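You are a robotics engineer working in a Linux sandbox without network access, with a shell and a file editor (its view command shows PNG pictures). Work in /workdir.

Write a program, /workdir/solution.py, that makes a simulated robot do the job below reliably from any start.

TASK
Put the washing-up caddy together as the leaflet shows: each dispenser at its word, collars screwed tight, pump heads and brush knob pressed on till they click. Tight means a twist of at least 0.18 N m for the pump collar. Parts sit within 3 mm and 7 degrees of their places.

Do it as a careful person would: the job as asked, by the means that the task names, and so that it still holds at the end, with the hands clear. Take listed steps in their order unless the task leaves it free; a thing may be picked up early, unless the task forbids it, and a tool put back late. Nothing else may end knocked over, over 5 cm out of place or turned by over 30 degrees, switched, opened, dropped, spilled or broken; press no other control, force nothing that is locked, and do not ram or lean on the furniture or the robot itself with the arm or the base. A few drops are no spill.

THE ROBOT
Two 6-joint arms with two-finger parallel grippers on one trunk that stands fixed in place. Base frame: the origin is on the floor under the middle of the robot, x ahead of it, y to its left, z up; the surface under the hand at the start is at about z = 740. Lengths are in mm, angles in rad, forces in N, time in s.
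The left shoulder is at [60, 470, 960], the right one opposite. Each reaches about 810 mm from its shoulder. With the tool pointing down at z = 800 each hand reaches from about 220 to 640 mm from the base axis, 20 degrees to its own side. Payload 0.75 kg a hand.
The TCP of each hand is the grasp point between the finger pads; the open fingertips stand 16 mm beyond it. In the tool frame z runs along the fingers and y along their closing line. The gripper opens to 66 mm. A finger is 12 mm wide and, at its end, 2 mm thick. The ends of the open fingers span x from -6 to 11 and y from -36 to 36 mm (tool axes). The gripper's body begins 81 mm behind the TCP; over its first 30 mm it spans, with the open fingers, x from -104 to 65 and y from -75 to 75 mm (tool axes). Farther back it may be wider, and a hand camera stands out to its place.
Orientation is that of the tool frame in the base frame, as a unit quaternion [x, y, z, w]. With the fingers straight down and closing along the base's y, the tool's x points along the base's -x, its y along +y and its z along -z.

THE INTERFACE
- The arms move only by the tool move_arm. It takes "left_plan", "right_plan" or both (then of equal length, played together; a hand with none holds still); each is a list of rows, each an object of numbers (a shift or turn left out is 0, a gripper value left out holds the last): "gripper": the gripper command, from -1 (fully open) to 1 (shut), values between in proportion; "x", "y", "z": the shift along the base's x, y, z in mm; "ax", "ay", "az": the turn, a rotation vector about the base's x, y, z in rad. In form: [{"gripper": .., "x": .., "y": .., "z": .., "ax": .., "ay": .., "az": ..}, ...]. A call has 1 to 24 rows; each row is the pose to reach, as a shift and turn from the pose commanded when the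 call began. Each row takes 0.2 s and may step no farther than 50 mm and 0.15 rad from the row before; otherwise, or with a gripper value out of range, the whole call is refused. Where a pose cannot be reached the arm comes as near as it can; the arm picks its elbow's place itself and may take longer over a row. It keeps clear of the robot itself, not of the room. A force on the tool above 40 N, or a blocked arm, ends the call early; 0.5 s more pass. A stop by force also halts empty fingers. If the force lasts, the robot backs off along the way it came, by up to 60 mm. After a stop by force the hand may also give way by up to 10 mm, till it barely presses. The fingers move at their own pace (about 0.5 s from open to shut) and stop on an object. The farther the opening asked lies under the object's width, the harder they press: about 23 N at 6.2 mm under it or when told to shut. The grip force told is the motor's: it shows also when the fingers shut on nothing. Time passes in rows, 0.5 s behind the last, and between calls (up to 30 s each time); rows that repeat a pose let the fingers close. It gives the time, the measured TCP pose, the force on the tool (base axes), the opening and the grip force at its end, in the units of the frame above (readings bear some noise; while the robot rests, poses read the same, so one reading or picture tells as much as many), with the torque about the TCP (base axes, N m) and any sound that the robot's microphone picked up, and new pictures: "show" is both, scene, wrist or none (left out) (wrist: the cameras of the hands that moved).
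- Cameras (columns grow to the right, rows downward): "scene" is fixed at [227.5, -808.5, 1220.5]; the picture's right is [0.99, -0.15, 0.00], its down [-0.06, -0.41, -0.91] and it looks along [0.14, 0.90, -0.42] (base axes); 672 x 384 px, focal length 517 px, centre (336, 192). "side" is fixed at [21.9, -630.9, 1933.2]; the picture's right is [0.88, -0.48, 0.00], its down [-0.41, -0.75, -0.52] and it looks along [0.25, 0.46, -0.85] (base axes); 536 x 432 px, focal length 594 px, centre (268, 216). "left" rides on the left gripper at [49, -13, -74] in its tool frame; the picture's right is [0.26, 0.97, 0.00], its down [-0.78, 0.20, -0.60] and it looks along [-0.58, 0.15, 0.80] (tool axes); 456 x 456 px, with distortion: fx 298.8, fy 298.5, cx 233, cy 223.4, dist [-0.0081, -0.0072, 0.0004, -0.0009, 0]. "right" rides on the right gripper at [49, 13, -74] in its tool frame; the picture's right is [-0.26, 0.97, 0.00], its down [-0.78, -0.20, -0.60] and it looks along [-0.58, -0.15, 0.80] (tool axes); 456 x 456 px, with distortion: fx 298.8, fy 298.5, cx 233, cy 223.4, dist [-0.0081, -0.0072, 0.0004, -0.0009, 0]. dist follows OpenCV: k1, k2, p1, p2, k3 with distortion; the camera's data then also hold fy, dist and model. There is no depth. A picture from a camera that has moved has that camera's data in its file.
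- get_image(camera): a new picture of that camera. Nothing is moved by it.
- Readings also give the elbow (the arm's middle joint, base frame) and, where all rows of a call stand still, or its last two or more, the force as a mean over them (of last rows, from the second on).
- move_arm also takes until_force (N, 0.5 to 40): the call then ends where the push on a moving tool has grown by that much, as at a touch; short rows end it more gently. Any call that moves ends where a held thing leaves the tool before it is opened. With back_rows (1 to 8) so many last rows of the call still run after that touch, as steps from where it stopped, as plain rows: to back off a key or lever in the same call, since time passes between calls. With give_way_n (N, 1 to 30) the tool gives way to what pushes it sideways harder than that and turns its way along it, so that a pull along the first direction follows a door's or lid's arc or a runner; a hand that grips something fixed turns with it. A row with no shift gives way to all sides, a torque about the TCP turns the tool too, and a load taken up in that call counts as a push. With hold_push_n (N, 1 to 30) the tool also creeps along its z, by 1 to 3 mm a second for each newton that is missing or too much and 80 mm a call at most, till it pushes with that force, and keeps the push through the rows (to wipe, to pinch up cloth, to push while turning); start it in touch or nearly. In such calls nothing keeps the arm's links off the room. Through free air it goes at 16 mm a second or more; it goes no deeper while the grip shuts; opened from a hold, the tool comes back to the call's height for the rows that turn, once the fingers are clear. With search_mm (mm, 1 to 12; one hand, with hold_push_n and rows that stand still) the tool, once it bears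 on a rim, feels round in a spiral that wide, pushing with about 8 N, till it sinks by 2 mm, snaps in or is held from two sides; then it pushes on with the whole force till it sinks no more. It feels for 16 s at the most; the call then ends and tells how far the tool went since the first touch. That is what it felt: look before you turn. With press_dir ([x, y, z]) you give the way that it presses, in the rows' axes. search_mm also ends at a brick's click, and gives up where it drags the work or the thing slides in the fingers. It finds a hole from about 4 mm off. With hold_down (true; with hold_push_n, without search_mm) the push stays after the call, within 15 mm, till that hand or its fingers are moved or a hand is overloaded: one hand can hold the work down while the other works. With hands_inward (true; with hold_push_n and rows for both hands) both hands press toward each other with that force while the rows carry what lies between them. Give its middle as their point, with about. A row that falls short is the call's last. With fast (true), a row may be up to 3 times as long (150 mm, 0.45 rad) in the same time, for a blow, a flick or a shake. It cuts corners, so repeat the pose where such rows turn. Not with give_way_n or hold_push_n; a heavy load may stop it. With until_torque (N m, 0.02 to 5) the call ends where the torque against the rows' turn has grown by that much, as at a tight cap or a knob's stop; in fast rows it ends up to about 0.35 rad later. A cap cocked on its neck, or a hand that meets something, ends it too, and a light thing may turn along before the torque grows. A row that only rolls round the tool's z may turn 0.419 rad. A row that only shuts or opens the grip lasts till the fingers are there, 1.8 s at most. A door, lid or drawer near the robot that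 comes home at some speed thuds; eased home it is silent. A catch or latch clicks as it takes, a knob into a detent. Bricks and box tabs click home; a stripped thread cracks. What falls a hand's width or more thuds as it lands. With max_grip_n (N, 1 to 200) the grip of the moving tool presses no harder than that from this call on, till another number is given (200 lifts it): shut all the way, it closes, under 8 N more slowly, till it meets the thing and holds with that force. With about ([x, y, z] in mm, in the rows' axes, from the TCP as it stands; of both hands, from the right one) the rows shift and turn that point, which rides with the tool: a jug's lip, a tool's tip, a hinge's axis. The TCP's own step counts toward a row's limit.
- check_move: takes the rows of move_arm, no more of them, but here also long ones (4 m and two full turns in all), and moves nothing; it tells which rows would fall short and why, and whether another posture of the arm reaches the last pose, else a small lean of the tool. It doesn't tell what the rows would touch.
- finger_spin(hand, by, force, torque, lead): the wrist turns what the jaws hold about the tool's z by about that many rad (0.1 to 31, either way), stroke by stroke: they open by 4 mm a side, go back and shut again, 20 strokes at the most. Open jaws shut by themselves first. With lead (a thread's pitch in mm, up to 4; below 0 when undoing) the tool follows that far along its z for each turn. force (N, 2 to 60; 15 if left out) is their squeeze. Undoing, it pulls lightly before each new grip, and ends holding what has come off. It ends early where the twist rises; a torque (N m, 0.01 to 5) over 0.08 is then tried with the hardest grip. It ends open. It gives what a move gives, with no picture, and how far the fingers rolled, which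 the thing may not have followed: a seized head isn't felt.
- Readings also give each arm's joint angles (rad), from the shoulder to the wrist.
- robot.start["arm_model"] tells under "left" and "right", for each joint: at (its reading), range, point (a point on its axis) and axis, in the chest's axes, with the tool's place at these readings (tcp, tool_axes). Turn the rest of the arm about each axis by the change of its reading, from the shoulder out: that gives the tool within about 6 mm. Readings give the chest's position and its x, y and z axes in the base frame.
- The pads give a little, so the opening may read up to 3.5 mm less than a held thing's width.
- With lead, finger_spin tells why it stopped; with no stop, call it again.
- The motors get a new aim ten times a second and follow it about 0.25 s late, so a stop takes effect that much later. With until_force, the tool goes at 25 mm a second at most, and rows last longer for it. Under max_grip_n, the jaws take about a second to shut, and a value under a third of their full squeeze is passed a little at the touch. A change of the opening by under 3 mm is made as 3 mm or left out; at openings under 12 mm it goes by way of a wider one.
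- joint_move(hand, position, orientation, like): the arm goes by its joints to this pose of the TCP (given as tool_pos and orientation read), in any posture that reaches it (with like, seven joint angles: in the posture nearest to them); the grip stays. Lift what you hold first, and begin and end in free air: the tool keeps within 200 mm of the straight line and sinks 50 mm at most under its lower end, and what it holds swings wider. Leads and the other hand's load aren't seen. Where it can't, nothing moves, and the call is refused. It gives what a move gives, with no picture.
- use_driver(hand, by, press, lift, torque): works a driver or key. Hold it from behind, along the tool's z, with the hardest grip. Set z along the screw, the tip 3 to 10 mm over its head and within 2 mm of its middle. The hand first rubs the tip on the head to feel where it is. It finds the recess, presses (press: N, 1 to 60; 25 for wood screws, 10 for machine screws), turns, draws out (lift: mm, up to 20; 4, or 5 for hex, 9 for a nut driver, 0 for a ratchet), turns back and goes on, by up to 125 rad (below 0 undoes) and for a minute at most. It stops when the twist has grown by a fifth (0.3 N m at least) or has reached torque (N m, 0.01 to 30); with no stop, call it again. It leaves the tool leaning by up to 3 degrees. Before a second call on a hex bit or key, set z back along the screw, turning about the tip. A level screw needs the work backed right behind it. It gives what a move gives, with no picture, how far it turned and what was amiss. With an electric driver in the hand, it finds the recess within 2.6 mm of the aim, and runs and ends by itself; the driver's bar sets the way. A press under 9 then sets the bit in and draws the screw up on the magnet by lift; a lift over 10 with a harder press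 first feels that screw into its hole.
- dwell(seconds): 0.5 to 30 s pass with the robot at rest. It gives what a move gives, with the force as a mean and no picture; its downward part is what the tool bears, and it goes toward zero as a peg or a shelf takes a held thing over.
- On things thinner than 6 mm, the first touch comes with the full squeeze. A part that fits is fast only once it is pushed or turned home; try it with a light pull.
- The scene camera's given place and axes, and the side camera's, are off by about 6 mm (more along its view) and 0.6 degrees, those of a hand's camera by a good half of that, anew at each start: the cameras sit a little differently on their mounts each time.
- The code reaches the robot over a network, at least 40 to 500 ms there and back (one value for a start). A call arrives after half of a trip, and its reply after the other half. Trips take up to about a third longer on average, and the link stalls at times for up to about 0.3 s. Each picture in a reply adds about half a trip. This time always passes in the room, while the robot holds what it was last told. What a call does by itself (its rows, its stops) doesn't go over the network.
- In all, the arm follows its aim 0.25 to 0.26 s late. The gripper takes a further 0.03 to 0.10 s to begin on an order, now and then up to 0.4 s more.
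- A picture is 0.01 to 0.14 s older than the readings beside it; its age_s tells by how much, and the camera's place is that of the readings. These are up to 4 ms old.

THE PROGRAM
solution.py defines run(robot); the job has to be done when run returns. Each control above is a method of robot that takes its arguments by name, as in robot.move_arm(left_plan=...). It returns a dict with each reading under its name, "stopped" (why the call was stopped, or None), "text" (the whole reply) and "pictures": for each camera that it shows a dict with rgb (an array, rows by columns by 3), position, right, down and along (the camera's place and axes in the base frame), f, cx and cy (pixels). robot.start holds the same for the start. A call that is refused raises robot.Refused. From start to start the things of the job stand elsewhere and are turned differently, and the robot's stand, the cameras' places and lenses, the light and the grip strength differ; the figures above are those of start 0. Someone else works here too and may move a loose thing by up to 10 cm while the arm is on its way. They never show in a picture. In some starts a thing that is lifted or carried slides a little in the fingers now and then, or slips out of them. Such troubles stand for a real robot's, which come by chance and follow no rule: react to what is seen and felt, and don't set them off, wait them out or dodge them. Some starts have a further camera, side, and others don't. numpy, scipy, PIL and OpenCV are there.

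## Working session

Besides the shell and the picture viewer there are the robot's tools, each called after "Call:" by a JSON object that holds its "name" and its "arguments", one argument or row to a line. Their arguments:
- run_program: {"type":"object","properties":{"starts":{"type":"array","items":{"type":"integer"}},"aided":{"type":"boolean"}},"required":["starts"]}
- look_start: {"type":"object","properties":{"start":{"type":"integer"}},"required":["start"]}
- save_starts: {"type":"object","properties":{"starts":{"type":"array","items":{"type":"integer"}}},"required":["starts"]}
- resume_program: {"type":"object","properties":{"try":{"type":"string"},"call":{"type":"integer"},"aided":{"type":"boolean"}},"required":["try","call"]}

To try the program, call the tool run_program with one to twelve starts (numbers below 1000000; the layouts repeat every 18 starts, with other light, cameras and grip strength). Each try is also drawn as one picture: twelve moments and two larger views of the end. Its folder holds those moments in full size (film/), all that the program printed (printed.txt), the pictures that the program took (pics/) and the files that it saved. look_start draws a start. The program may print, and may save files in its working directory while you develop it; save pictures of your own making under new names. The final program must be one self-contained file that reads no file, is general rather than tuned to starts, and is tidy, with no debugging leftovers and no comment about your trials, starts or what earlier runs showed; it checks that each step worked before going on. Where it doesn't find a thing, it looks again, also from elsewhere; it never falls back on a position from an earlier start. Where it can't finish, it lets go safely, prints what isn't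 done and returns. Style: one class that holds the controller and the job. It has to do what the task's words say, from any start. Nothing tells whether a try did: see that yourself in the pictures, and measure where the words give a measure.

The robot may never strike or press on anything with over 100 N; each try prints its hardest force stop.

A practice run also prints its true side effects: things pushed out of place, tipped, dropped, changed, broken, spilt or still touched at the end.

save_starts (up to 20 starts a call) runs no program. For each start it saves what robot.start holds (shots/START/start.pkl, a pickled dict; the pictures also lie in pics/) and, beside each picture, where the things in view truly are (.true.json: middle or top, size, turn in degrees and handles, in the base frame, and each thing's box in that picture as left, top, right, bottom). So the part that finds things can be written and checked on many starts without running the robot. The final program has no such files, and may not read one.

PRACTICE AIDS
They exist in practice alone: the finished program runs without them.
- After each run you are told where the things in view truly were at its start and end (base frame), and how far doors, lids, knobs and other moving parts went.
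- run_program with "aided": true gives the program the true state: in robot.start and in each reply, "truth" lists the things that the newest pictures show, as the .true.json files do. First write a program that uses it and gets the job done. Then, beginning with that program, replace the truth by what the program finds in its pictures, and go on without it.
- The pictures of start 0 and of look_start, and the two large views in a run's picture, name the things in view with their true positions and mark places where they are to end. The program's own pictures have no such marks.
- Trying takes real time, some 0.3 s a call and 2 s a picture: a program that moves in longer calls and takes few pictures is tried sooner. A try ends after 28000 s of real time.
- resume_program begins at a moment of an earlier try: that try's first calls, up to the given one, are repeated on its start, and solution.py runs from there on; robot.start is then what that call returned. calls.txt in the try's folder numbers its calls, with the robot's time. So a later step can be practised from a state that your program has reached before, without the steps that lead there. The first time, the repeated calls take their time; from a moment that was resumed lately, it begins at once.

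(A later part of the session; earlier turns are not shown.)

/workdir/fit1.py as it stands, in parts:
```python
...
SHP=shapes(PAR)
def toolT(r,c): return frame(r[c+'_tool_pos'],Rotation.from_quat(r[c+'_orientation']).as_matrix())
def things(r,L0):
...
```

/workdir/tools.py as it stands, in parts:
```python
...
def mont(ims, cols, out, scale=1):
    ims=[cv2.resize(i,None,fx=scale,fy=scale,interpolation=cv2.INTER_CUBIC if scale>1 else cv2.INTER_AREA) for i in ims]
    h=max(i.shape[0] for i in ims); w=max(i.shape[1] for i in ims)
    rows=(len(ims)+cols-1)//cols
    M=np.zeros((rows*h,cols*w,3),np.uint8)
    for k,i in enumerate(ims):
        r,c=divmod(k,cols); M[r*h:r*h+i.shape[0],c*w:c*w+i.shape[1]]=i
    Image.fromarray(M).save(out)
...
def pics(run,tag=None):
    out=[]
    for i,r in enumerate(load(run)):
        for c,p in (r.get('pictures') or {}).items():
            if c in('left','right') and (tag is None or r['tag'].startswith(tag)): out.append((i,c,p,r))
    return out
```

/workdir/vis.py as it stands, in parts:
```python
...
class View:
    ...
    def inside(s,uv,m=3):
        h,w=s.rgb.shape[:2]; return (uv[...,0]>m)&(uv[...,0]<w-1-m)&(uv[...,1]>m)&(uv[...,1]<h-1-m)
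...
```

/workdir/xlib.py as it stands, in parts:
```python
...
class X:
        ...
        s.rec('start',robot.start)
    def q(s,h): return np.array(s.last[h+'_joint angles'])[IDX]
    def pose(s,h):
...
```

View /workdir/v/a.png

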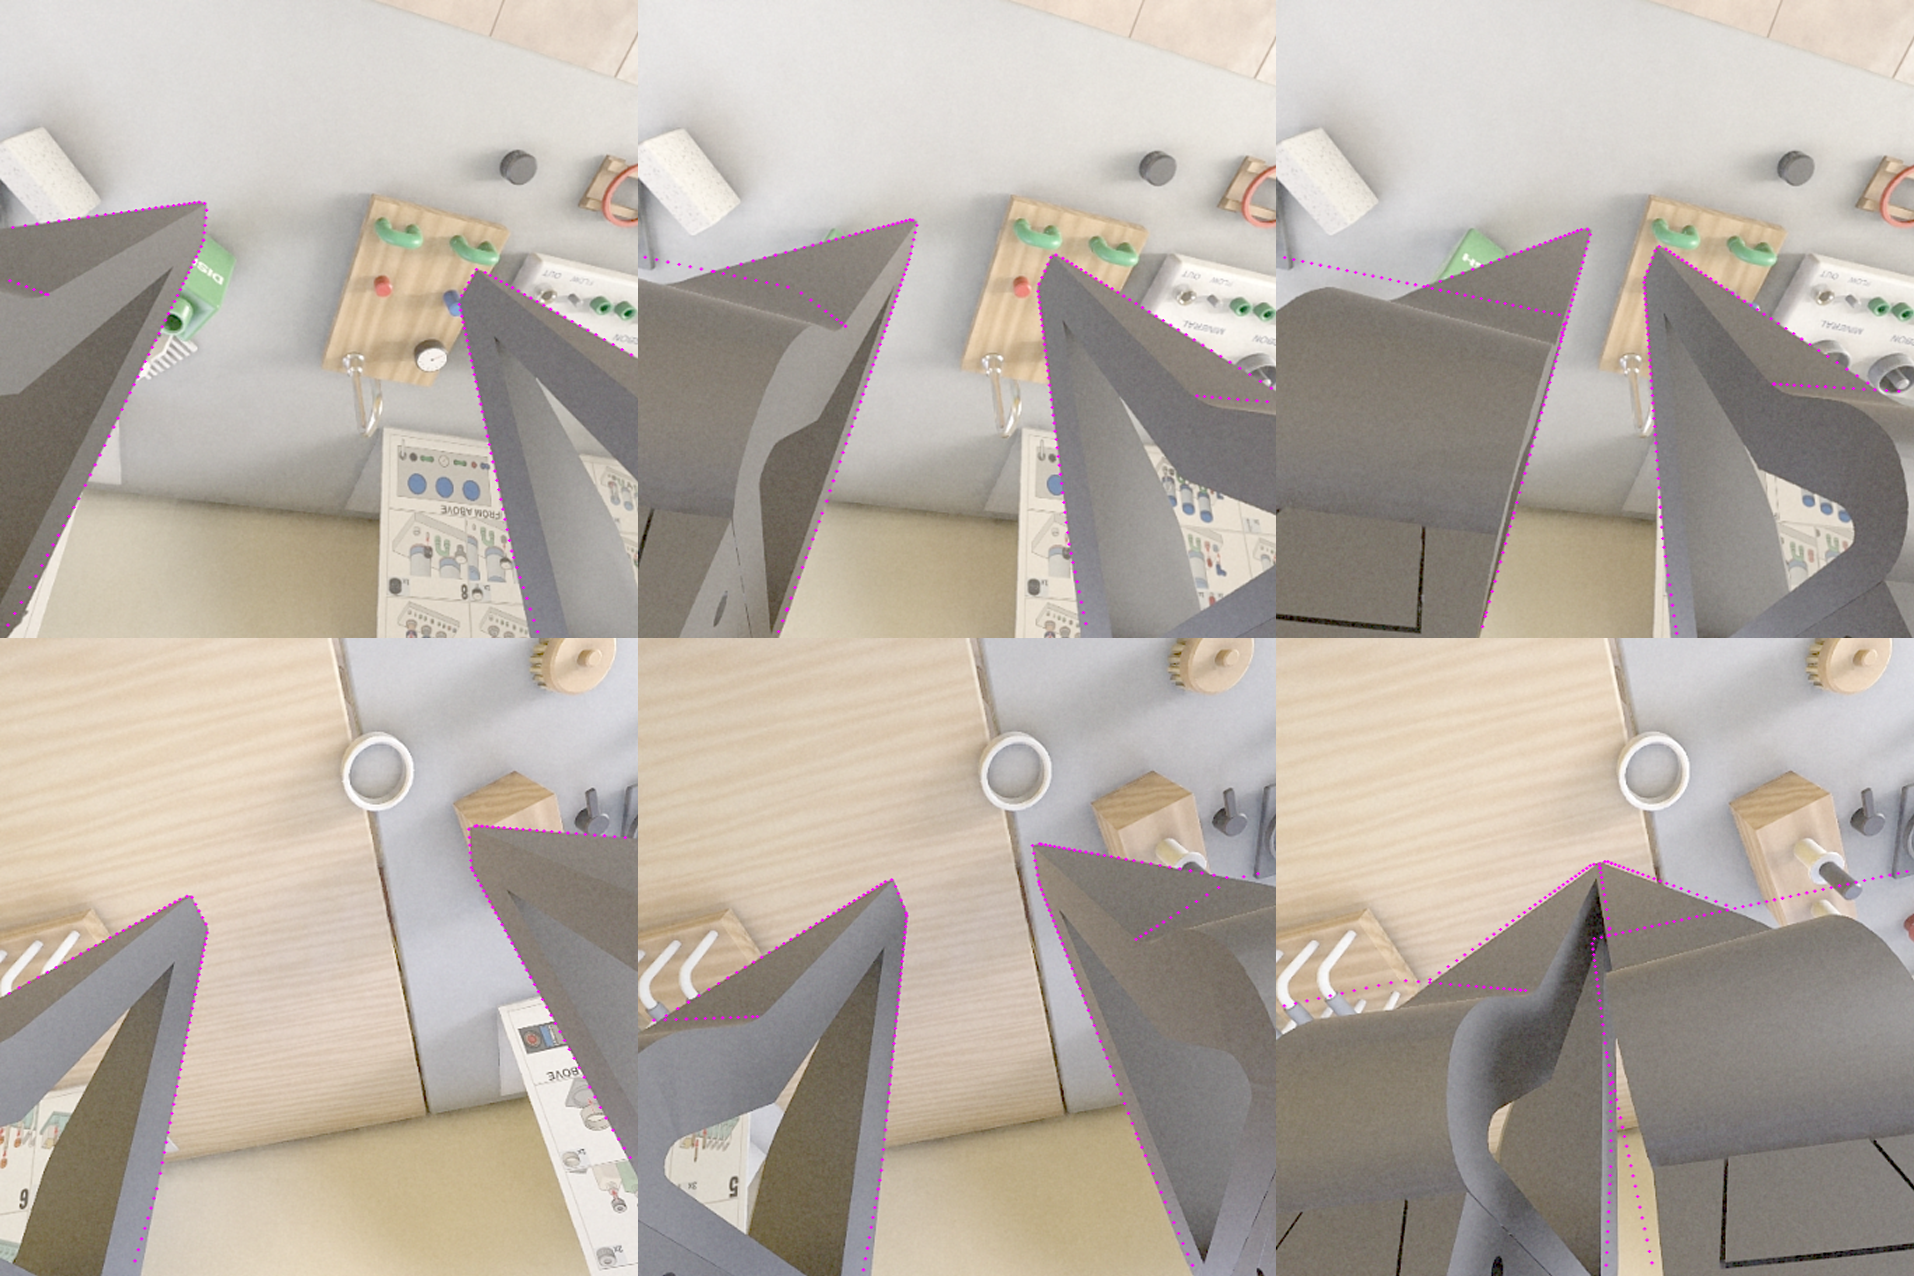

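```bash
mkdir -p /workdir/src && cd /workdir/src && cat > a_geometry.py <<'E'
"""Puts the washing-up caddy together as its leaflet shows.

The outlines of the parts are fitted to the pictures of the hand cameras. One Kalman filter
holds the places of all parts and the errors of both arms, so every look also calibrates the
arm that takes it. Lengths are in mm, angles in rad; a pose is a 4 x 4 matrix.
"""
from types import SimpleNamespace as Record

import cv2
import numpy as np
from scipy.linalg import block_diag
from scipy.spatial.transform import Rotation

cv2.setNumThreads(1)

TABLE = 740.0
HANDS = ("left", "right")
OTHER = {"left": "right", "right": "left"}
SIDE = {"left": 1, "right": -1}


# ---------------------------------------------------------------- poses

def pose(shift=(0, 0, 0), turn=(0, 0, 0)):
    """The pose, or stack of poses, with this shift and rotation vector."""
    shift, turn = np.broadcast_arrays(np.asarray(shift, float), np.asarray(turn, float))
    out = np.tile(np.eye(4), shift.shape[:-1] + (1, 1))
    matrices = Rotation.from_rotvec(turn.reshape(-1, 3).copy()).as_matrix()
    out[..., :3, :3] = matrices.reshape(shift.shape + (3,))
    out[..., :3, 3] = shift
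    return out


def spin(axis, angle):
    """A turn, or stack of turns, about the x (0), y (1) or z (2) axis."""
    out = np.tile(np.eye(4), np.shape(angle) + (1, 1))
    i, j = (axis + 1) % 3, (axis + 2) % 3
    out[..., i, i] = out[..., j, j] = np.cos(angle)
    out[..., j, i], out[..., i, j] = np.sin(angle), -np.sin(angle)
    return out


def twist(step):
    return pose(step[..., :3], step[..., 3:])


def untwist(frame):
    return np.r_[frame[:3, 3], Rotation.from_matrix(frame[:3, :3]).as_rotvec()]


def inverse(frame):
    return np.linalg.inv(frame)


def carry(frame, points):
    """Points, given in a frame, as seen from outside it."""
    points = np.asarray(points, float)
    if frame.ndim == 2:
        return points @ frame[:3, :3].T + frame[:3, 3]
    return points @ frame[..., :3, :3].swapaxes(-1, -2) + frame[..., None, :3, 3]


def adjoint(frame):
    """Maps a small motion, given in a frame, to the same motion as seen from outside it."""
    turn = frame[:3, :3]
    return np.block([[turn, np.cross(frame[:3, 3], turn.T).T], [np.zeros((3, 3)), turn]])


def raised(frame, height):
    return pose([0, 0, height]) @ frame


def heading(frame):
    return np.arctan2(frame[1, 0], frame[0, 0])


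def lean(frame):
    return np.arccos(np.clip(frame[2, 2], -1, 1))


def upright(frame, height=TABLE):
    return pose([frame[0, 3], frame[1, 3], height], [0, 0, heading(frame)])


def length(vectors):
    return np.linalg.norm(vectors, axis=-1)


def unit(vectors):
    return vectors / np.maximum(length(vectors), 1e-9)[..., None]


def wrap(angle, period=2 * np.pi):
    return (angle + period / 2) % period - period / 2


DOWN = spin(1, np.pi)


# ---------------------------------------------------------------- the arms

SHOULDER = {hand: np.array([60.0, 470.0 * SIDE[hand], 960.0]) for hand in HANDS}
UPPER_ARM, FOREARM, TOOL = np.array([59.55, 0, 300.0]), 300.0, 199.8
JOINTS = [0, 1, 3, 4, 5, 6]
JOINT_LOW = np.array([-3.0, -1.7, 0.3, -2.0, 0.1, -2.95])
JOINT_HIGH = np.array([3.0, 1.2, 2.9, 2.0, 2.1, 2.95])
FRICTION = np.array([3.0, 13.0, 8.5, 3.5, 5.0, 4.0]) / 1000
LINKS = pose([[0, 0, 0], [0, 0, 0], UPPER_ARM, [0, 0, FOREARM], [0, 0, 0], [0, 0, 0], [0, 0, TOOL]])
AXES = (2, 1, 1, 2, 1, 2)


def senses(hand):
    return np.array([-SIDE[hand] if axis == 2 else 1 for axis in AXES])


def chain(hand, joints):
    """The frames of the six joints and of the tool."""
    frames, frame = [], pose(SHOULDER[hand])
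    for link, axis, angle in zip(LINKS, AXES, np.moveaxis(joints * senses(hand), -1, 0)):
        frame = frame @ link @ spin(axis, angle)
        frames.append(frame)
    return frames + [frame @ LINKS[6]]


def forward(hand, joints):
    return chain(hand, joints)[-1]


def jacobian(hand, joints, point):
    """How each joint shifts a point that rides on the tool, and how it turns the tool."""
    frames = chain(hand, joints)
    axes = np.array([frame[:3, axis] for frame, axis in zip(frames, AXES)]) * senses(hand)[:, None]
    return np.c_[np.cross(axes, [point - frame[:3, 3] for frame in frames[:6]]), axes].T


def backward(hand, tool):
    """The joints for a tool pose or a stack of them; NaN where it is out of reach."""
    wrist = tool[..., :3, 3] - TOOL * tool[..., :3, 2] - SHOULDER[hand]
    upper, crook = length(UPPER_ARM), np.arctan2(UPPER_ARM[0], UPPER_ARM[2])
    cosine = (length(wrist) ** 2 - upper ** 2 - FOREARM ** 2) / (2 * upper * FOREARM)
    bend = np.where(abs(cosine) <= 1, np.arccos(np.clip(cosine, -1, 1)), np.nan)
    waist = np.arctan2(wrist[..., 1], wrist[..., 0])
    shoulder = (np.arctan2(length(wrist[..., :2]), wrist[..., 2]) - crook
                - np.arctan2(FOREARM * np.sin(bend), upper + FOREARM * np.cos(bend)))
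    rest = spin(1, -shoulder - bend - crook) @ spin(2, -waist) @ tool
    joints = [waist, shoulder, bend + crook, np.arctan2(rest[..., 1, 2], rest[..., 0, 2]),
              np.arccos(np.clip(rest[..., 2, 2], -1, 1)), np.arctan2(rest[..., 2, 1], -rest[..., 2, 0])]
    return np.stack(joints, -1) * senses(hand)


def read_joints(hand, reading):
    """The joint angles, refined by the finer readings of the tool and the elbow."""
    joints = np.array(reading[hand + "_joint angles"])[JOINTS]
    frames = chain(hand, joints)
    tool, elbow = frames[6], frames[2][:3, 3]
    turn = Rotation.from_quat(reading[hand + "_orientation"]) * Rotation.from_matrix(tool[:3, :3]).inv()
    slopes = np.vstack([jacobian(hand, joints, tool[:3, 3]),
                        jacobian(hand, joints, elbow)[:3] * [1, 1, 0, 0, 0, 0], np.eye(6)])
    misses = np.r_[reading[hand + "_tool_pos"] - tool[:3, 3], turn.as_rotvec(),
                   reading[hand + "_elbow"] - elbow, np.zeros(6)]
    noise = np.repeat([0.07, 0.0006, 0.3, 0.0006], [3, 3, 3, 6])
    return joints + np.linalg.lstsq(slopes / noise[:, None], misses / noise, rcond=None)[0]


def sag(hand, joints):
    """How far the joints hang behind their aim under the arm's weight."""
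    frames = chain(hand, joints)
    elbow, wrist, tool = (length(frames[i][..., :2, 3] - SHOULDER[hand][:2]) for i in (2, 3, 6))
    outer = 4.1 * (wrist - elbow) + 6.9 * ((wrist + tool) / 2 - elbow)
    out = np.zeros(np.shape(joints))
    out[..., 1], out[..., 2] = 3e-6 * (outer + 19 * elbow), 2e-6 * outer
    return out


E
cat > b_shapes.py <<'E'
# ---------------------------------------------------------------- shapes

def lathe(profile, x=0, sides=32):
    """Rings of points round an upright axis, from (radius, height) pairs."""
    angles = np.arange(sides) * 2 * np.pi / sides
    circle = np.c_[np.cos(angles), np.sin(angles)] * (1 + (np.pi / sides) ** 2 / 3)
    return np.array([np.c_[circle * radius + [x, 0], np.full(sides, z)] for radius, z in profile])


def prism(profile, x=0, y=0, bevel=0):
    """Rectangular rings of points, from (half length, half width, height) triples."""
    rings = []
    for a, b, z in profile:
        cut = min(bevel, a, b)
        half = np.array([(a, b - cut), (a - cut, b), (cut - a, b), (-a, b - cut)] if bevel else [(a, b), (-a, b)])
        rings.append(np.c_[np.r_[half, -half] + [x, y], np.full(2 * len(half), z)])
    return np.array(rings)


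def box(a, b, low, high, y=0, bevel=0):
    sides = [(a - bevel, b - bevel, low), (a, b, low + bevel), (a, b, high - bevel), (a - bevel, b - bevel, high)]
    return prism([(0, 0, low)] + (sides if bevel else sides[1:3]) + [(0, 0, high)], 0, y, bevel)


def well(x, a, b, top):
    rim = [(4, 10.3), (4, top - 1.7), (3.2, top), (0, top - 3.6), (0, 10.3)]
    return prism([(a + out, b + out, z) for out, z in rim], x)


def mesh(lofts, crease=62):
    """Faces and edges over stacks of rings; an edge sharper than the crease shows as a line."""
    corners, faces, edges, sides = [], [], [], []
    for loft in lofts:
        rings, count = loft.shape[:2]
        first_corner, first_face = sum(map(len, corners)), sum(map(len, faces))
        ring, place = np.mgrid[:rings - 1, :count]
        here, beside = ring * count + place, ring * count + (place + 1) % count
        corners.append(loft.reshape(-1, 3))
        faces.append(first_corner + np.dstack([here, beside, beside + count, here + count]).reshape(-1, 4))
        edges.append(first_corner + np.r_[np.dstack([beside, beside + count]),
                                          np.dstack([here, beside])[1:]].reshape(-1, 2))
        sides.append(first_face + np.r_[np.dstack([here, beside]),
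                                        np.dstack([here, here - count])[1:]].reshape(-1, 2))
    corners, faces, edges, sides = map(np.concatenate, (corners, faces, edges, sides))
    quads, ends = corners[faces], corners[edges]
    normals = unit(np.cross(quads[:, 2] - quads[:, 0], quads[:, 3] - quads[:, 1]))
    fold = (normals[sides[:, 0]] * normals[sides[:, 1]]).sum(1)
    real = (fold < 0.9999) & (length(normals[sides]).min(1) > 0.5) & (length(ends[:, 0] - ends[:, 1]) > 1e-3)
    middle = (corners.min(0) + corners.max(0)) / 2
    return Record(quads=quads, normals=normals, levels=(normals * quads.mean(1)).sum(1), ends=ends[real],
                  sides=sides[real], sharp=fold[real] < np.cos(np.radians(crease)), corners=corners,
                  middle=middle, radius=length(corners - middle).max())


def outline(shape, eye, step):
    """Points and directions along the edges that face the eye, about one step of angle apart."""
    facing = (shape.normals @ eye > shape.levels)[shape.sides].sum(1)
    start, end = shape.ends[(facing == 1) | ((facing == 2) & shape.sharp)].swapaxes(0, 1)
    sight = (start + end) / 2 - eye
    spans = length(np.cross(end - start, sight)) / length(sight) ** 2
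    passed = np.cumsum(spans)
    marks = np.arange(step / 2, spans.sum(), step)
    edge = np.searchsorted(passed[:-1], marks)
    along = (end - start)[edge]
    return end[edge] - along * ((passed[edge] - marks) / spans[edge])[:, None], unit(along)


def hides(shape, frame, points):
    """Which of the points a shape hides; all is given as seen from the camera."""
    hidden = np.zeros(len(points), bool)
    near = length(np.cross(unit(points), carry(frame, shape.middle))) < shape.radius
    if near.any():
        back = inverse(frame)
        eye, local = back[:3, 3], carry(back, points[near])
        front = shape.normals @ eye > shape.levels
        behind = local @ shape.normals[front].T < shape.levels[front] - 0.3
        quads = shape.quads[front] - eye
        for wall in np.cross(quads, np.roll(quads, -1, 1)).swapaxes(0, 1):
            behind &= (local - eye) @ wall.T <= 1e-3
        hidden[near] = behind.any(1)
    return hidden


def slab(a, b, low, high, x=0, y=0):
    """A box to keep clear of: middle, half sizes and the radius of its upright edges."""
    return [x, y, (low + high) / 2, a, b, (high - low) / 2, 0]


def drum(radius, low, high, x=0):
    return [x, 0, (low + high) / 2, radius, radius, (high - low) / 2, radius]


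def walls(x, a, b, top):
    return [solid for sign in (-1, 1) for solid in (slab(2, b + 4, 10, top, x + sign * (a + 2)),
                                                    slab(a + 4, 2, 10, top, x, sign * (b + 2)))]


def gaps(solids, points):
    """The distance of each point from the nearest of the solids; below zero inside."""
    over = abs(points[..., None, :] - solids[:, :3]) - solids[:, 3:6]
    flat = over[..., :2] + solids[:, 6:]
    across = length(np.maximum(flat, 0)) + np.minimum(flat.max(-1), 0) - solids[:, 6]
    outside = np.hypot(np.maximum(across, 0), np.maximum(over[..., 2], 0))
    return (outside + np.minimum(np.maximum(across, over[..., 2]), 0)).min(-1)


def skin(solids, step):
    """Points spread over the surfaces of the solids."""
    points = []
    for solid in np.array(solids, float):
        axes = [np.linspace(-1, 1, int(np.ceil(2 * half / step)) + 1) for half in solid[3:6]]
        grid = np.stack(np.meshgrid(*axes), -1).reshape(-1, 3)
        grid = grid[abs(grid).max(1) == 1]
        if solid[6]:
            grid[:, :2] = unit(grid[:, :2]) * abs(grid[:, :2]).max(1, keepdims=True)
        points.append(solid[:3] + grid * solid[3:6])
    return np.concatenate(points)


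def finger_loft(sign):
    sections = [(0, 0, 18, 18, -80), (-22, 22, 9.5, 29, -80), (-22, 33.4, 7.6, 29, -61),
                (-22.8, 33.4, 6.7, 28.2, -51.7), (-20.75, 19.2, 5.3, 25.2, -37.9),
                (-1.73, 8.23, 0.1, 1.76, 16), (3, 3, 1, 1, 16)]
    loft = np.array([[(near, outer, z), (far, outer, z), (far, inner, z), (near, inner, z)]
                     for far, near, inner, outer, z in sections])
    return loft[:, ::sign] * [1, sign, 1]


FINGERS = {sign: mesh([finger_loft(sign)], 180) for sign in (1, -1)}
FINGER_SKIN = np.concatenate([np.linspace(finger_loft(1)[5], finger_loft(1)[4], 10).reshape(-1, 3),
                              finger_loft(1)[1:4].reshape(-1, 3), [[3, 1.8, 16]]])
GRIPPER = np.array([slab(30, 75, -118, -81), slab(30, 26, -150, -92, -74), slab(15, 24, -92, -60, 52),
                    slab(34, 32, -235, -118)])
GRIPPER_SKIN = skin(GRIPPER, 19)
PAD = np.array([3.0, 0, 8])


def sort(lofts, solids, rims, turns, crease=62):
    """A kind of part: its looks, its bulk, the level rims that show from above, and its symmetry."""
    return Record(shape=mesh(lofts, crease), solids=np.array(solids, float), skin=skin(solids, 14),
                  rims=rims, turns=turns)


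def ring(radius, z, x=0):
    return lathe([(radius, z)], x, 24)[0]


def frame_of(a, b, z, x=0, y=0):
    return prism([(a, b, z)], x, y)[0]


ROUND = 24
GRID_BARS = np.linspace(-34.4, 34.4, 8)
KINDS = {
    "base": sort(
        [prism([(139.5, 45.7, 0), (139.5, 45.7, 9), (138.2, 44.4, 10.3), (0, 0, 10.3)]),
         well(-108.1, 25.6, 25.6, 31), well(-42.1, 25.6, 25.6, 31), well(33.65, 33.8, 37.8, 41.1),
         lathe([(32.3, 10.3), (32.3, 18.2), (28.3, 18.2), (28.3, 10.3)], 105.8)],
        [slab(140, 46, 0, 10), drum(32.3, 10, 18, 105.8)]
        + walls(-108, 25.6, 25.6, 31) + walls(-42, 25.6, 25.6, 31) + walls(33.7, 33.8, 37.8, 41),
        [frame_of(139.5, 45.7, 10), frame_of(28, 28, 31, -108), frame_of(28, 28, 31, -42),
         frame_of(36, 40, 41, 33.7), ring(30, 18, 106)], 1, 60),
    "block": sort([box(27.8, 59.8, 0, 72)], [slab(28, 60, 0, 72)], [frame_of(28, 60, 72)], 2),
    "bottle": sort(
        [box(25, 25, 0, 90.6, bevel=3.1), lathe([(12, 90.6), (12, 108), (8, 108), (8, 90.7)])],
        [slab(25, 25, 0, 90.5), drum(12, 90, 108)], [frame_of(24, 24, 90), ring(8, 108), ring(12, 108)], 4),
    "pump": sort(
        [lathe([(0, -100), (2.5, -100), (2.5, -38), (7.7, -38), (7.7, 0), (11.4, 0), (11.4, 1.5), (5.75, 1.5),
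                (5.75, 34.3), (5.1, 35), (0, 35)], sides=24)],
        [drum(2.5, -100, -38), drum(7.7, -38, 0), drum(11.4, 0, 1.5), drum(5.75, 1.5, 35)],
        [ring(5.7, 35), ring(11.4, 1.5)], ROUND, 50),
    "collar": sort([lathe([(0, 0), (15.4, 0), (15.4, 17), (6.05, 17), (6.05, 15)])],
                   [drum(16, 0, 17)], [ring(15.4, 17), ring(6, 17), ring(6, 17)], ROUND),
    "head": sort(
        [lathe([(0, 0), (10.2, 0), (10.2, 19), (9.2, 20), (0, 20)], sides=24), box(3.65, 13, 14, 19.1, -21.5, 0.8)],
        [drum(10.3, 0, 20), slab(3.7, 13, 14, 19, 0, -21.5)], [ring(10, 19), frame_of(3.6, 12, 19, 0, -22.5)], 1),
    "grid": sort(
        [box(33, 2.6, 0, 5.6, y) for y in GRID_BARS] + [box(2, 35.4, 5, 41.9), box(4.95, 13.8, 41.1, 56, bevel=1.2)],
        [slab(33, 37, 0, 5.6), slab(2, 35.5, 5, 42), slab(5, 14, 41, 56)],
        [frame_of(33, 2.6, 5, 0, y) for y in GRID_BARS] + [frame_of(5, 14, 56), frame_of(2, 35, 42)], 2),
    "bar": sort([box(12.5, 35, 0, 54, bevel=2.2)], [slab(12.5, 35, 0, 54)], [frame_of(12, 34.5, 53)], 2),
    "dish": sort([lathe([(0, 0), (28, 0), (28, 24), (22.7, 24), (22.7, 6.7), (0, 6.7)])],
                 [drum(28, 0, 24)], [ring(28, 24), ring(22.7, 24)], ROUND),
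    "brush": sort(
        [lathe([(0, 0), (20.6, 0), (20.6, 21.5), (22, 21.5), (22, 34.7), (4.9, 34.7), (4.9, 48), (0, 48)])],
        [drum(20.6, 0, 21), drum(22, 21, 35), drum(5, 35, 48)], [ring(22, 35), ring(4.9, 48)], ROUND),
    "knob": sort([lathe([(0, 0), (11.3, 0), (11.3, 15.3), (16, 15.8), (16, 26.8), (10.95, 32), (0, 32)])],
                 [drum(11.3, 0, 15), drum(16, 15, 32)], [ring(11, 32), ring(16, 27)], ROUND, 30),
}


E
cat > c_pictures.py <<'E'
# ---------------------------------------------------------------- pictures

def make_view(picture, hand, joints, opening):
    logs = np.log(picture["rgb"].astype(np.float32) + 30)
    return Record(hand=hand, joints=joints, opening=opening, logs=cv2.GaussianBlur(logs, (0, 0), 0.7), fields={},
                  focal=np.array([picture["f"], picture.get("fy", picture["f"])]),
                  centre=np.array([picture["cx"], picture["cy"]]) - 0.5, dist=picture.get("dist", np.zeros(5)))


def project(view, points):
    depth = np.maximum(points[..., 2], 1)
    x, y = points[..., 0] / depth, points[..., 1] / depth
    k1, k2, p1, p2, k3 = view.dist
    out = np.minimum(x * x + y * y, 2)
    gain = 1 + out * (k1 + out * (k2 + out * k3))
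    return np.stack([x * gain + 2 * p1 * x * y + p2 * (out + 2 * x * x),
                     y * gain + 2 * p2 * x * y + p1 * (out + 2 * y * y)], -1) * view.focal + view.centre


def in_picture(view, pixels):
    return ((pixels > 3) & (pixels < np.array(view.logs.shape[1::-1]) - 4)).all(-1)


def pick_up(image, pixels, border=cv2.BORDER_REPLICATE):
    """The image's values at a two-dimensional array of pixels."""
    return cv2.remap(image, pixels.astype(np.float32), None, cv2.INTER_LINEAR, borderMode=border)


def edge_field(view, blur):
    """At each pixel the strength of the edge, as a vector at twice the angle of its normal."""
    if 0 not in view.fields:
        dx, dy = cv2.Sobel(view.logs, -1, 1, 0) / 8, cv2.Sobel(view.logs, -1, 0, 1) / 8
        field = np.dstack([(dx * dx - dy * dy).mean(2), (2 * dx * dy).mean(2)])
        strength = np.maximum(np.sqrt(length(field)) - 0.004, 0)
        view.fields[0] = unit(field) * (strength / (strength + 0.02))[..., None]
    if blur not in view.fields:
        field = view.fields[0]
        view.fields[blur] = cv2.GaussianBlur(field, (0, 0), blur) - cv2.GaussianBlur(field, (0, 0), 3 * blur + 2)
    return view.fields[blur]


def doubled(normals):
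    return np.stack([normals[..., 0] ** 2 - normals[..., 1] ** 2, 2 * normals[..., 0] * normals[..., 1]], -1)


def trace(view, shape, frame, screens, step=4):
    """The visible marks on a shape's outline: place, pixel, normal, and how a motion shifts them along it."""
    local, along = outline(shape, inverse(frame)[:3, 3], step / view.focal[0])
    points = carry(frame, local)
    kept = np.flatnonzero(in_picture(view, project(view, points)) & (points[:, 2] > 10))
    for screen in screens:
        if len(kept):
            kept = kept[~hides(*screen, points[kept])]
    local, points = local[kept], points[kept]
    pixels = project(view, points)
    normals = unit(project(view, carry(frame, local + 0.1 * along[kept])) - pixels)[:, ::-1] * [1, -1]
    across = normals * view.focal / points[:, 2:]
    pull = np.c_[across, -(across * points[:, :2]).sum(1) / points[:, 2]] @ frame[:3, :3]
    return Record(local=local, pixels=pixels, normals=normals, slopes=np.c_[pull, np.cross(local, pull)],
                  blur=0.15 * view.focal[0] / points[:, 2])


def edges_near(view, marks, reach):
    """The offsets and weights of the picture's edges along the normal of each mark."""
    steps = np.arange(-reach - 0.5, reach + 0.6, 0.5)
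    line = marks.pixels[:, None] + steps[:, None] * marks.normals[:, None]
    aside = marks.normals[:, None, ::-1] * [1.5, -1.5]
    values = sum(pick_up(view.logs, line + k * aside) for k in (-1, 0, 1)) / 3
    rise = np.sqrt(((values[:, 2:] - values[:, :-2]) ** 2).mean(2))
    before, here, after = rise[:, :-2], rise[:, 1:-1], rise[:, 2:]
    peak = (here >= before) & (here > after) & (here > 0.012)
    offsets = steps[2:-2] + 0.25 * (before - after) / np.minimum(before - 2 * here + after, -1e-6)
    return np.where(peak, offsets, 0), np.where(peak, (here - 0.012) / (here + 0.04), 0)


def fit_outlines(view, items, screens, spread, start, rounds):
    """Fits (shape, frame) items to a picture, given the joint covariance of their small motions."""
    motions = np.array(start, float)
    for widths in rounds:
        placed = [(shape, frame @ twist(motion)) for (shape, frame), motion in zip(items, motions)]
        traces = [trace(view, *item, placed + screens) for item in placed]
        found = [edges_near(view, marks, int(2.5 * widths[0]) + 2) if len(marks.local) else None for marks in traces]
        begun = motions
        for width in widths:
            grips, pulls = np.zeros((len(items), 6, 6)), np.zeros((len(items), 6))
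            quality = np.zeros(len(items))
            for i, marks in enumerate(traces):
                if found[i]:
                    offsets, weights = found[i]
                    shifts, slack = marks.slopes @ (motions[i] - begun[i]), np.hypot(width, marks.blur)
                    weights = weights * np.exp(-0.5 * ((offsets - shifts[:, None]) / slack[:, None]) ** 2)
                    total = weights.sum(1)
                    misses = (weights * offsets).sum(1) / np.maximum(total, 1e-9) - shifts
                    trust = total / (total + 0.03)
                    weighted = marks.slopes.T * trust / (4 * slack ** 2)
                    grips[i], pulls[i] = weighted @ marks.slopes, weighted @ (misses + marks.slopes @ motions[i])
                    quality[i] = np.mean(trust * np.exp(-0.6 * (misses / slack) ** 2))
            grip = block_diag(*grips)
            damping = np.linalg.inv(np.eye(len(grip)) + grip @ spread)
            news = damping @ pulls.ravel()
            motions = (spread @ news).reshape(-1, 6)
    return Record(motions=motions, news=news, gain=damping @ grip, quality=quality, traces=traces)


def search_outline(view, shape, frame, screens, spread, random):
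    """Likely motions of an item whose place is known too roughly for a direct fit."""
    marks = trace(view, shape, frame, screens + [(shape, frame)], 3)
    if len(marks.local) < 12:
        return np.zeros((1, 6))
    chosen = np.linspace(0, len(marks.local) - 1, 110).astype(int)
    values, vectors = np.linalg.eigh(spread)
    root = vectors * np.sqrt(np.maximum(values, 0))
    scale = np.sqrt(((marks.slopes @ root) ** 2).mean(0))
    draws = 1.3 * random.standard_normal((5000, 6))
    for blur, keep in ((3, 40), (2, 20), (1.2, 10), (1.2, 10)):
        pixels = project(view, carry(frame @ twist(draws @ root.T), marks.local[chosen]))
        match = pick_up(edge_field(view, blur), pixels, cv2.BORDER_CONSTANT) * doubled(marks.normals[chosen])
        best = draws[np.argsort(0.001 * (draws ** 2).sum(1) - match.sum(2).mean(1))[:keep]]
        jitter = np.minimum(0.45 * blur / np.maximum(scale, 1e-6), 0.5)
        draws = np.r_[best, np.repeat(best, 40, 0) + jitter * random.standard_normal((40 * keep, 6))]
    apart = [best[0]]
    for draw in best:
        if all(length((draw - other) * scale) > 3 for other in apart):
            apart.append(draw)
    return np.array(apart[:3]) @ root.T


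CELL = 2.0
FLOOR = np.stack(np.meshgrid(np.arange(210, 730, CELL), np.arange(-470, 560, CELL), indexing="ij"), -1)


def free_mask(view, screens):
    """Where in the picture the fingers don't block the sight."""
    mask = np.ones(view.logs.shape[:2], np.float32)
    for shape, frame in screens:
        for quad in project(view, carry(frame, shape.quads)):
            cv2.fillConvexPoly(mask, np.clip(quad, -2000, 2000).astype(np.int32), 0)
    return cv2.erode(mask, np.ones((13, 13)), borderValue=0)


def plan_view(sights, height, blur):
    """The edges of several (view, camera, mask) sights, laid on one level plane."""
    total, weight = np.zeros(FLOOR.shape, np.float32), np.zeros(FLOOR.shape[:2], np.float32)
    plane = np.dstack([FLOOR, np.full(FLOOR.shape[:2], height)])[::4, ::4]
    for view, camera, mask in sights:
        coarse = project(view, carry(inverse(camera), plane)).astype(np.float32)
        cells = np.dstack(np.meshgrid(np.arange(FLOOR.shape[1]), np.arange(FLOOR.shape[0]))) / 4
        pixels = pick_up(coarse, cells)
        seen = pick_up(mask, pixels, cv2.BORDER_CONSTANT) > 0.5
        field = pick_up(edge_field(view, blur), pixels)[seen]
        angle = np.arctan2(field[:, 1], field[:, 0]) / 2
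        normals = np.c_[np.cos(angle), np.sin(angle)]
        level = np.stack([(pick_up(slope, cells)[seen] * normals).sum(1)
                          for slope in np.gradient(coarse, axis=(0, 1))], -1)
        total[seen] += doubled(unit(level)) * length(field)[:, None]
        weight[seen] += 1
    return total / (weight[..., None] + 0.5)


def rim_matches(kind, plane_at, floor, count):
    """The upright poses at which a kind's rims best match the edges on their planes."""
    points, normals = [], []
    for rim in kind.rims:
        ahead = np.roll(rim, -1, 0) - rim
        for corner, edge in zip(rim, ahead):
            pieces = int(np.ceil(length(edge) / max(4, kind.shape.radius / 9)))
            points += [corner + edge * (k + 0.5) / pieces for k in range(pieces)]
            normals += [unit(np.array([edge[1], -edge[0], 0]))] * pieces
    points, normals = np.array(points), np.array(normals)
    extent = length(points[:, :2]).max()
    margin = int(extent / CELL) + 2
    planes = {z: np.pad(plane_at(floor + z).transpose(2, 0, 1), ((0, 0), (margin, margin), (margin, margin)))
              for z in set(points[:, 2])}
    rows, columns = FLOOR.shape[:2]
    best, best_yaw = np.full((rows, columns), -1, np.float32), np.zeros((rows, columns))
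    for yaw in [0] if kind.turns == ROUND else np.arange(0, 2 * np.pi / kind.turns, max(3.5 / extent, 0.04)):
        score = np.zeros((rows, columns), np.float32)
        cells = np.round(carry(spin(2, yaw), points)[:, :2] / CELL).astype(int) + margin
        for (i, j), z, weights in zip(cells, points[:, 2], doubled(carry(spin(2, yaw), normals)) / len(points)):
            for plane, weight in zip(planes[z], weights):
                score = cv2.scaleAdd(plane[i:i + rows, j:j + columns], weight, score)
        best_yaw[score > best] = yaw
        best = np.maximum(best, score)
    peaks = np.argwhere(best == cv2.dilate(best, np.ones((7, 7))))
    peaks = peaks[np.argsort(-best[tuple(peaks.T)])[:count]]
    return [pose([*FLOOR[i, j], floor], [0, 0, best_yaw[i, j]]) for i, j in peaks]


E
cd /workdir; cat > t3.py <<'E'
from tools import *
ims=[]
for run in ['005_start7','005_start12','005_start17','005_start8']:
    P=[p for p in pics(run) if p[3]['tag']=='survey']
    ims+=[P[k][2]['rgb'] for k in(2,3,9,13,14,20)]
mont(ims,6,'v/a.png',0.7)
E
python3 t3.py
```

```text
(no output)
```

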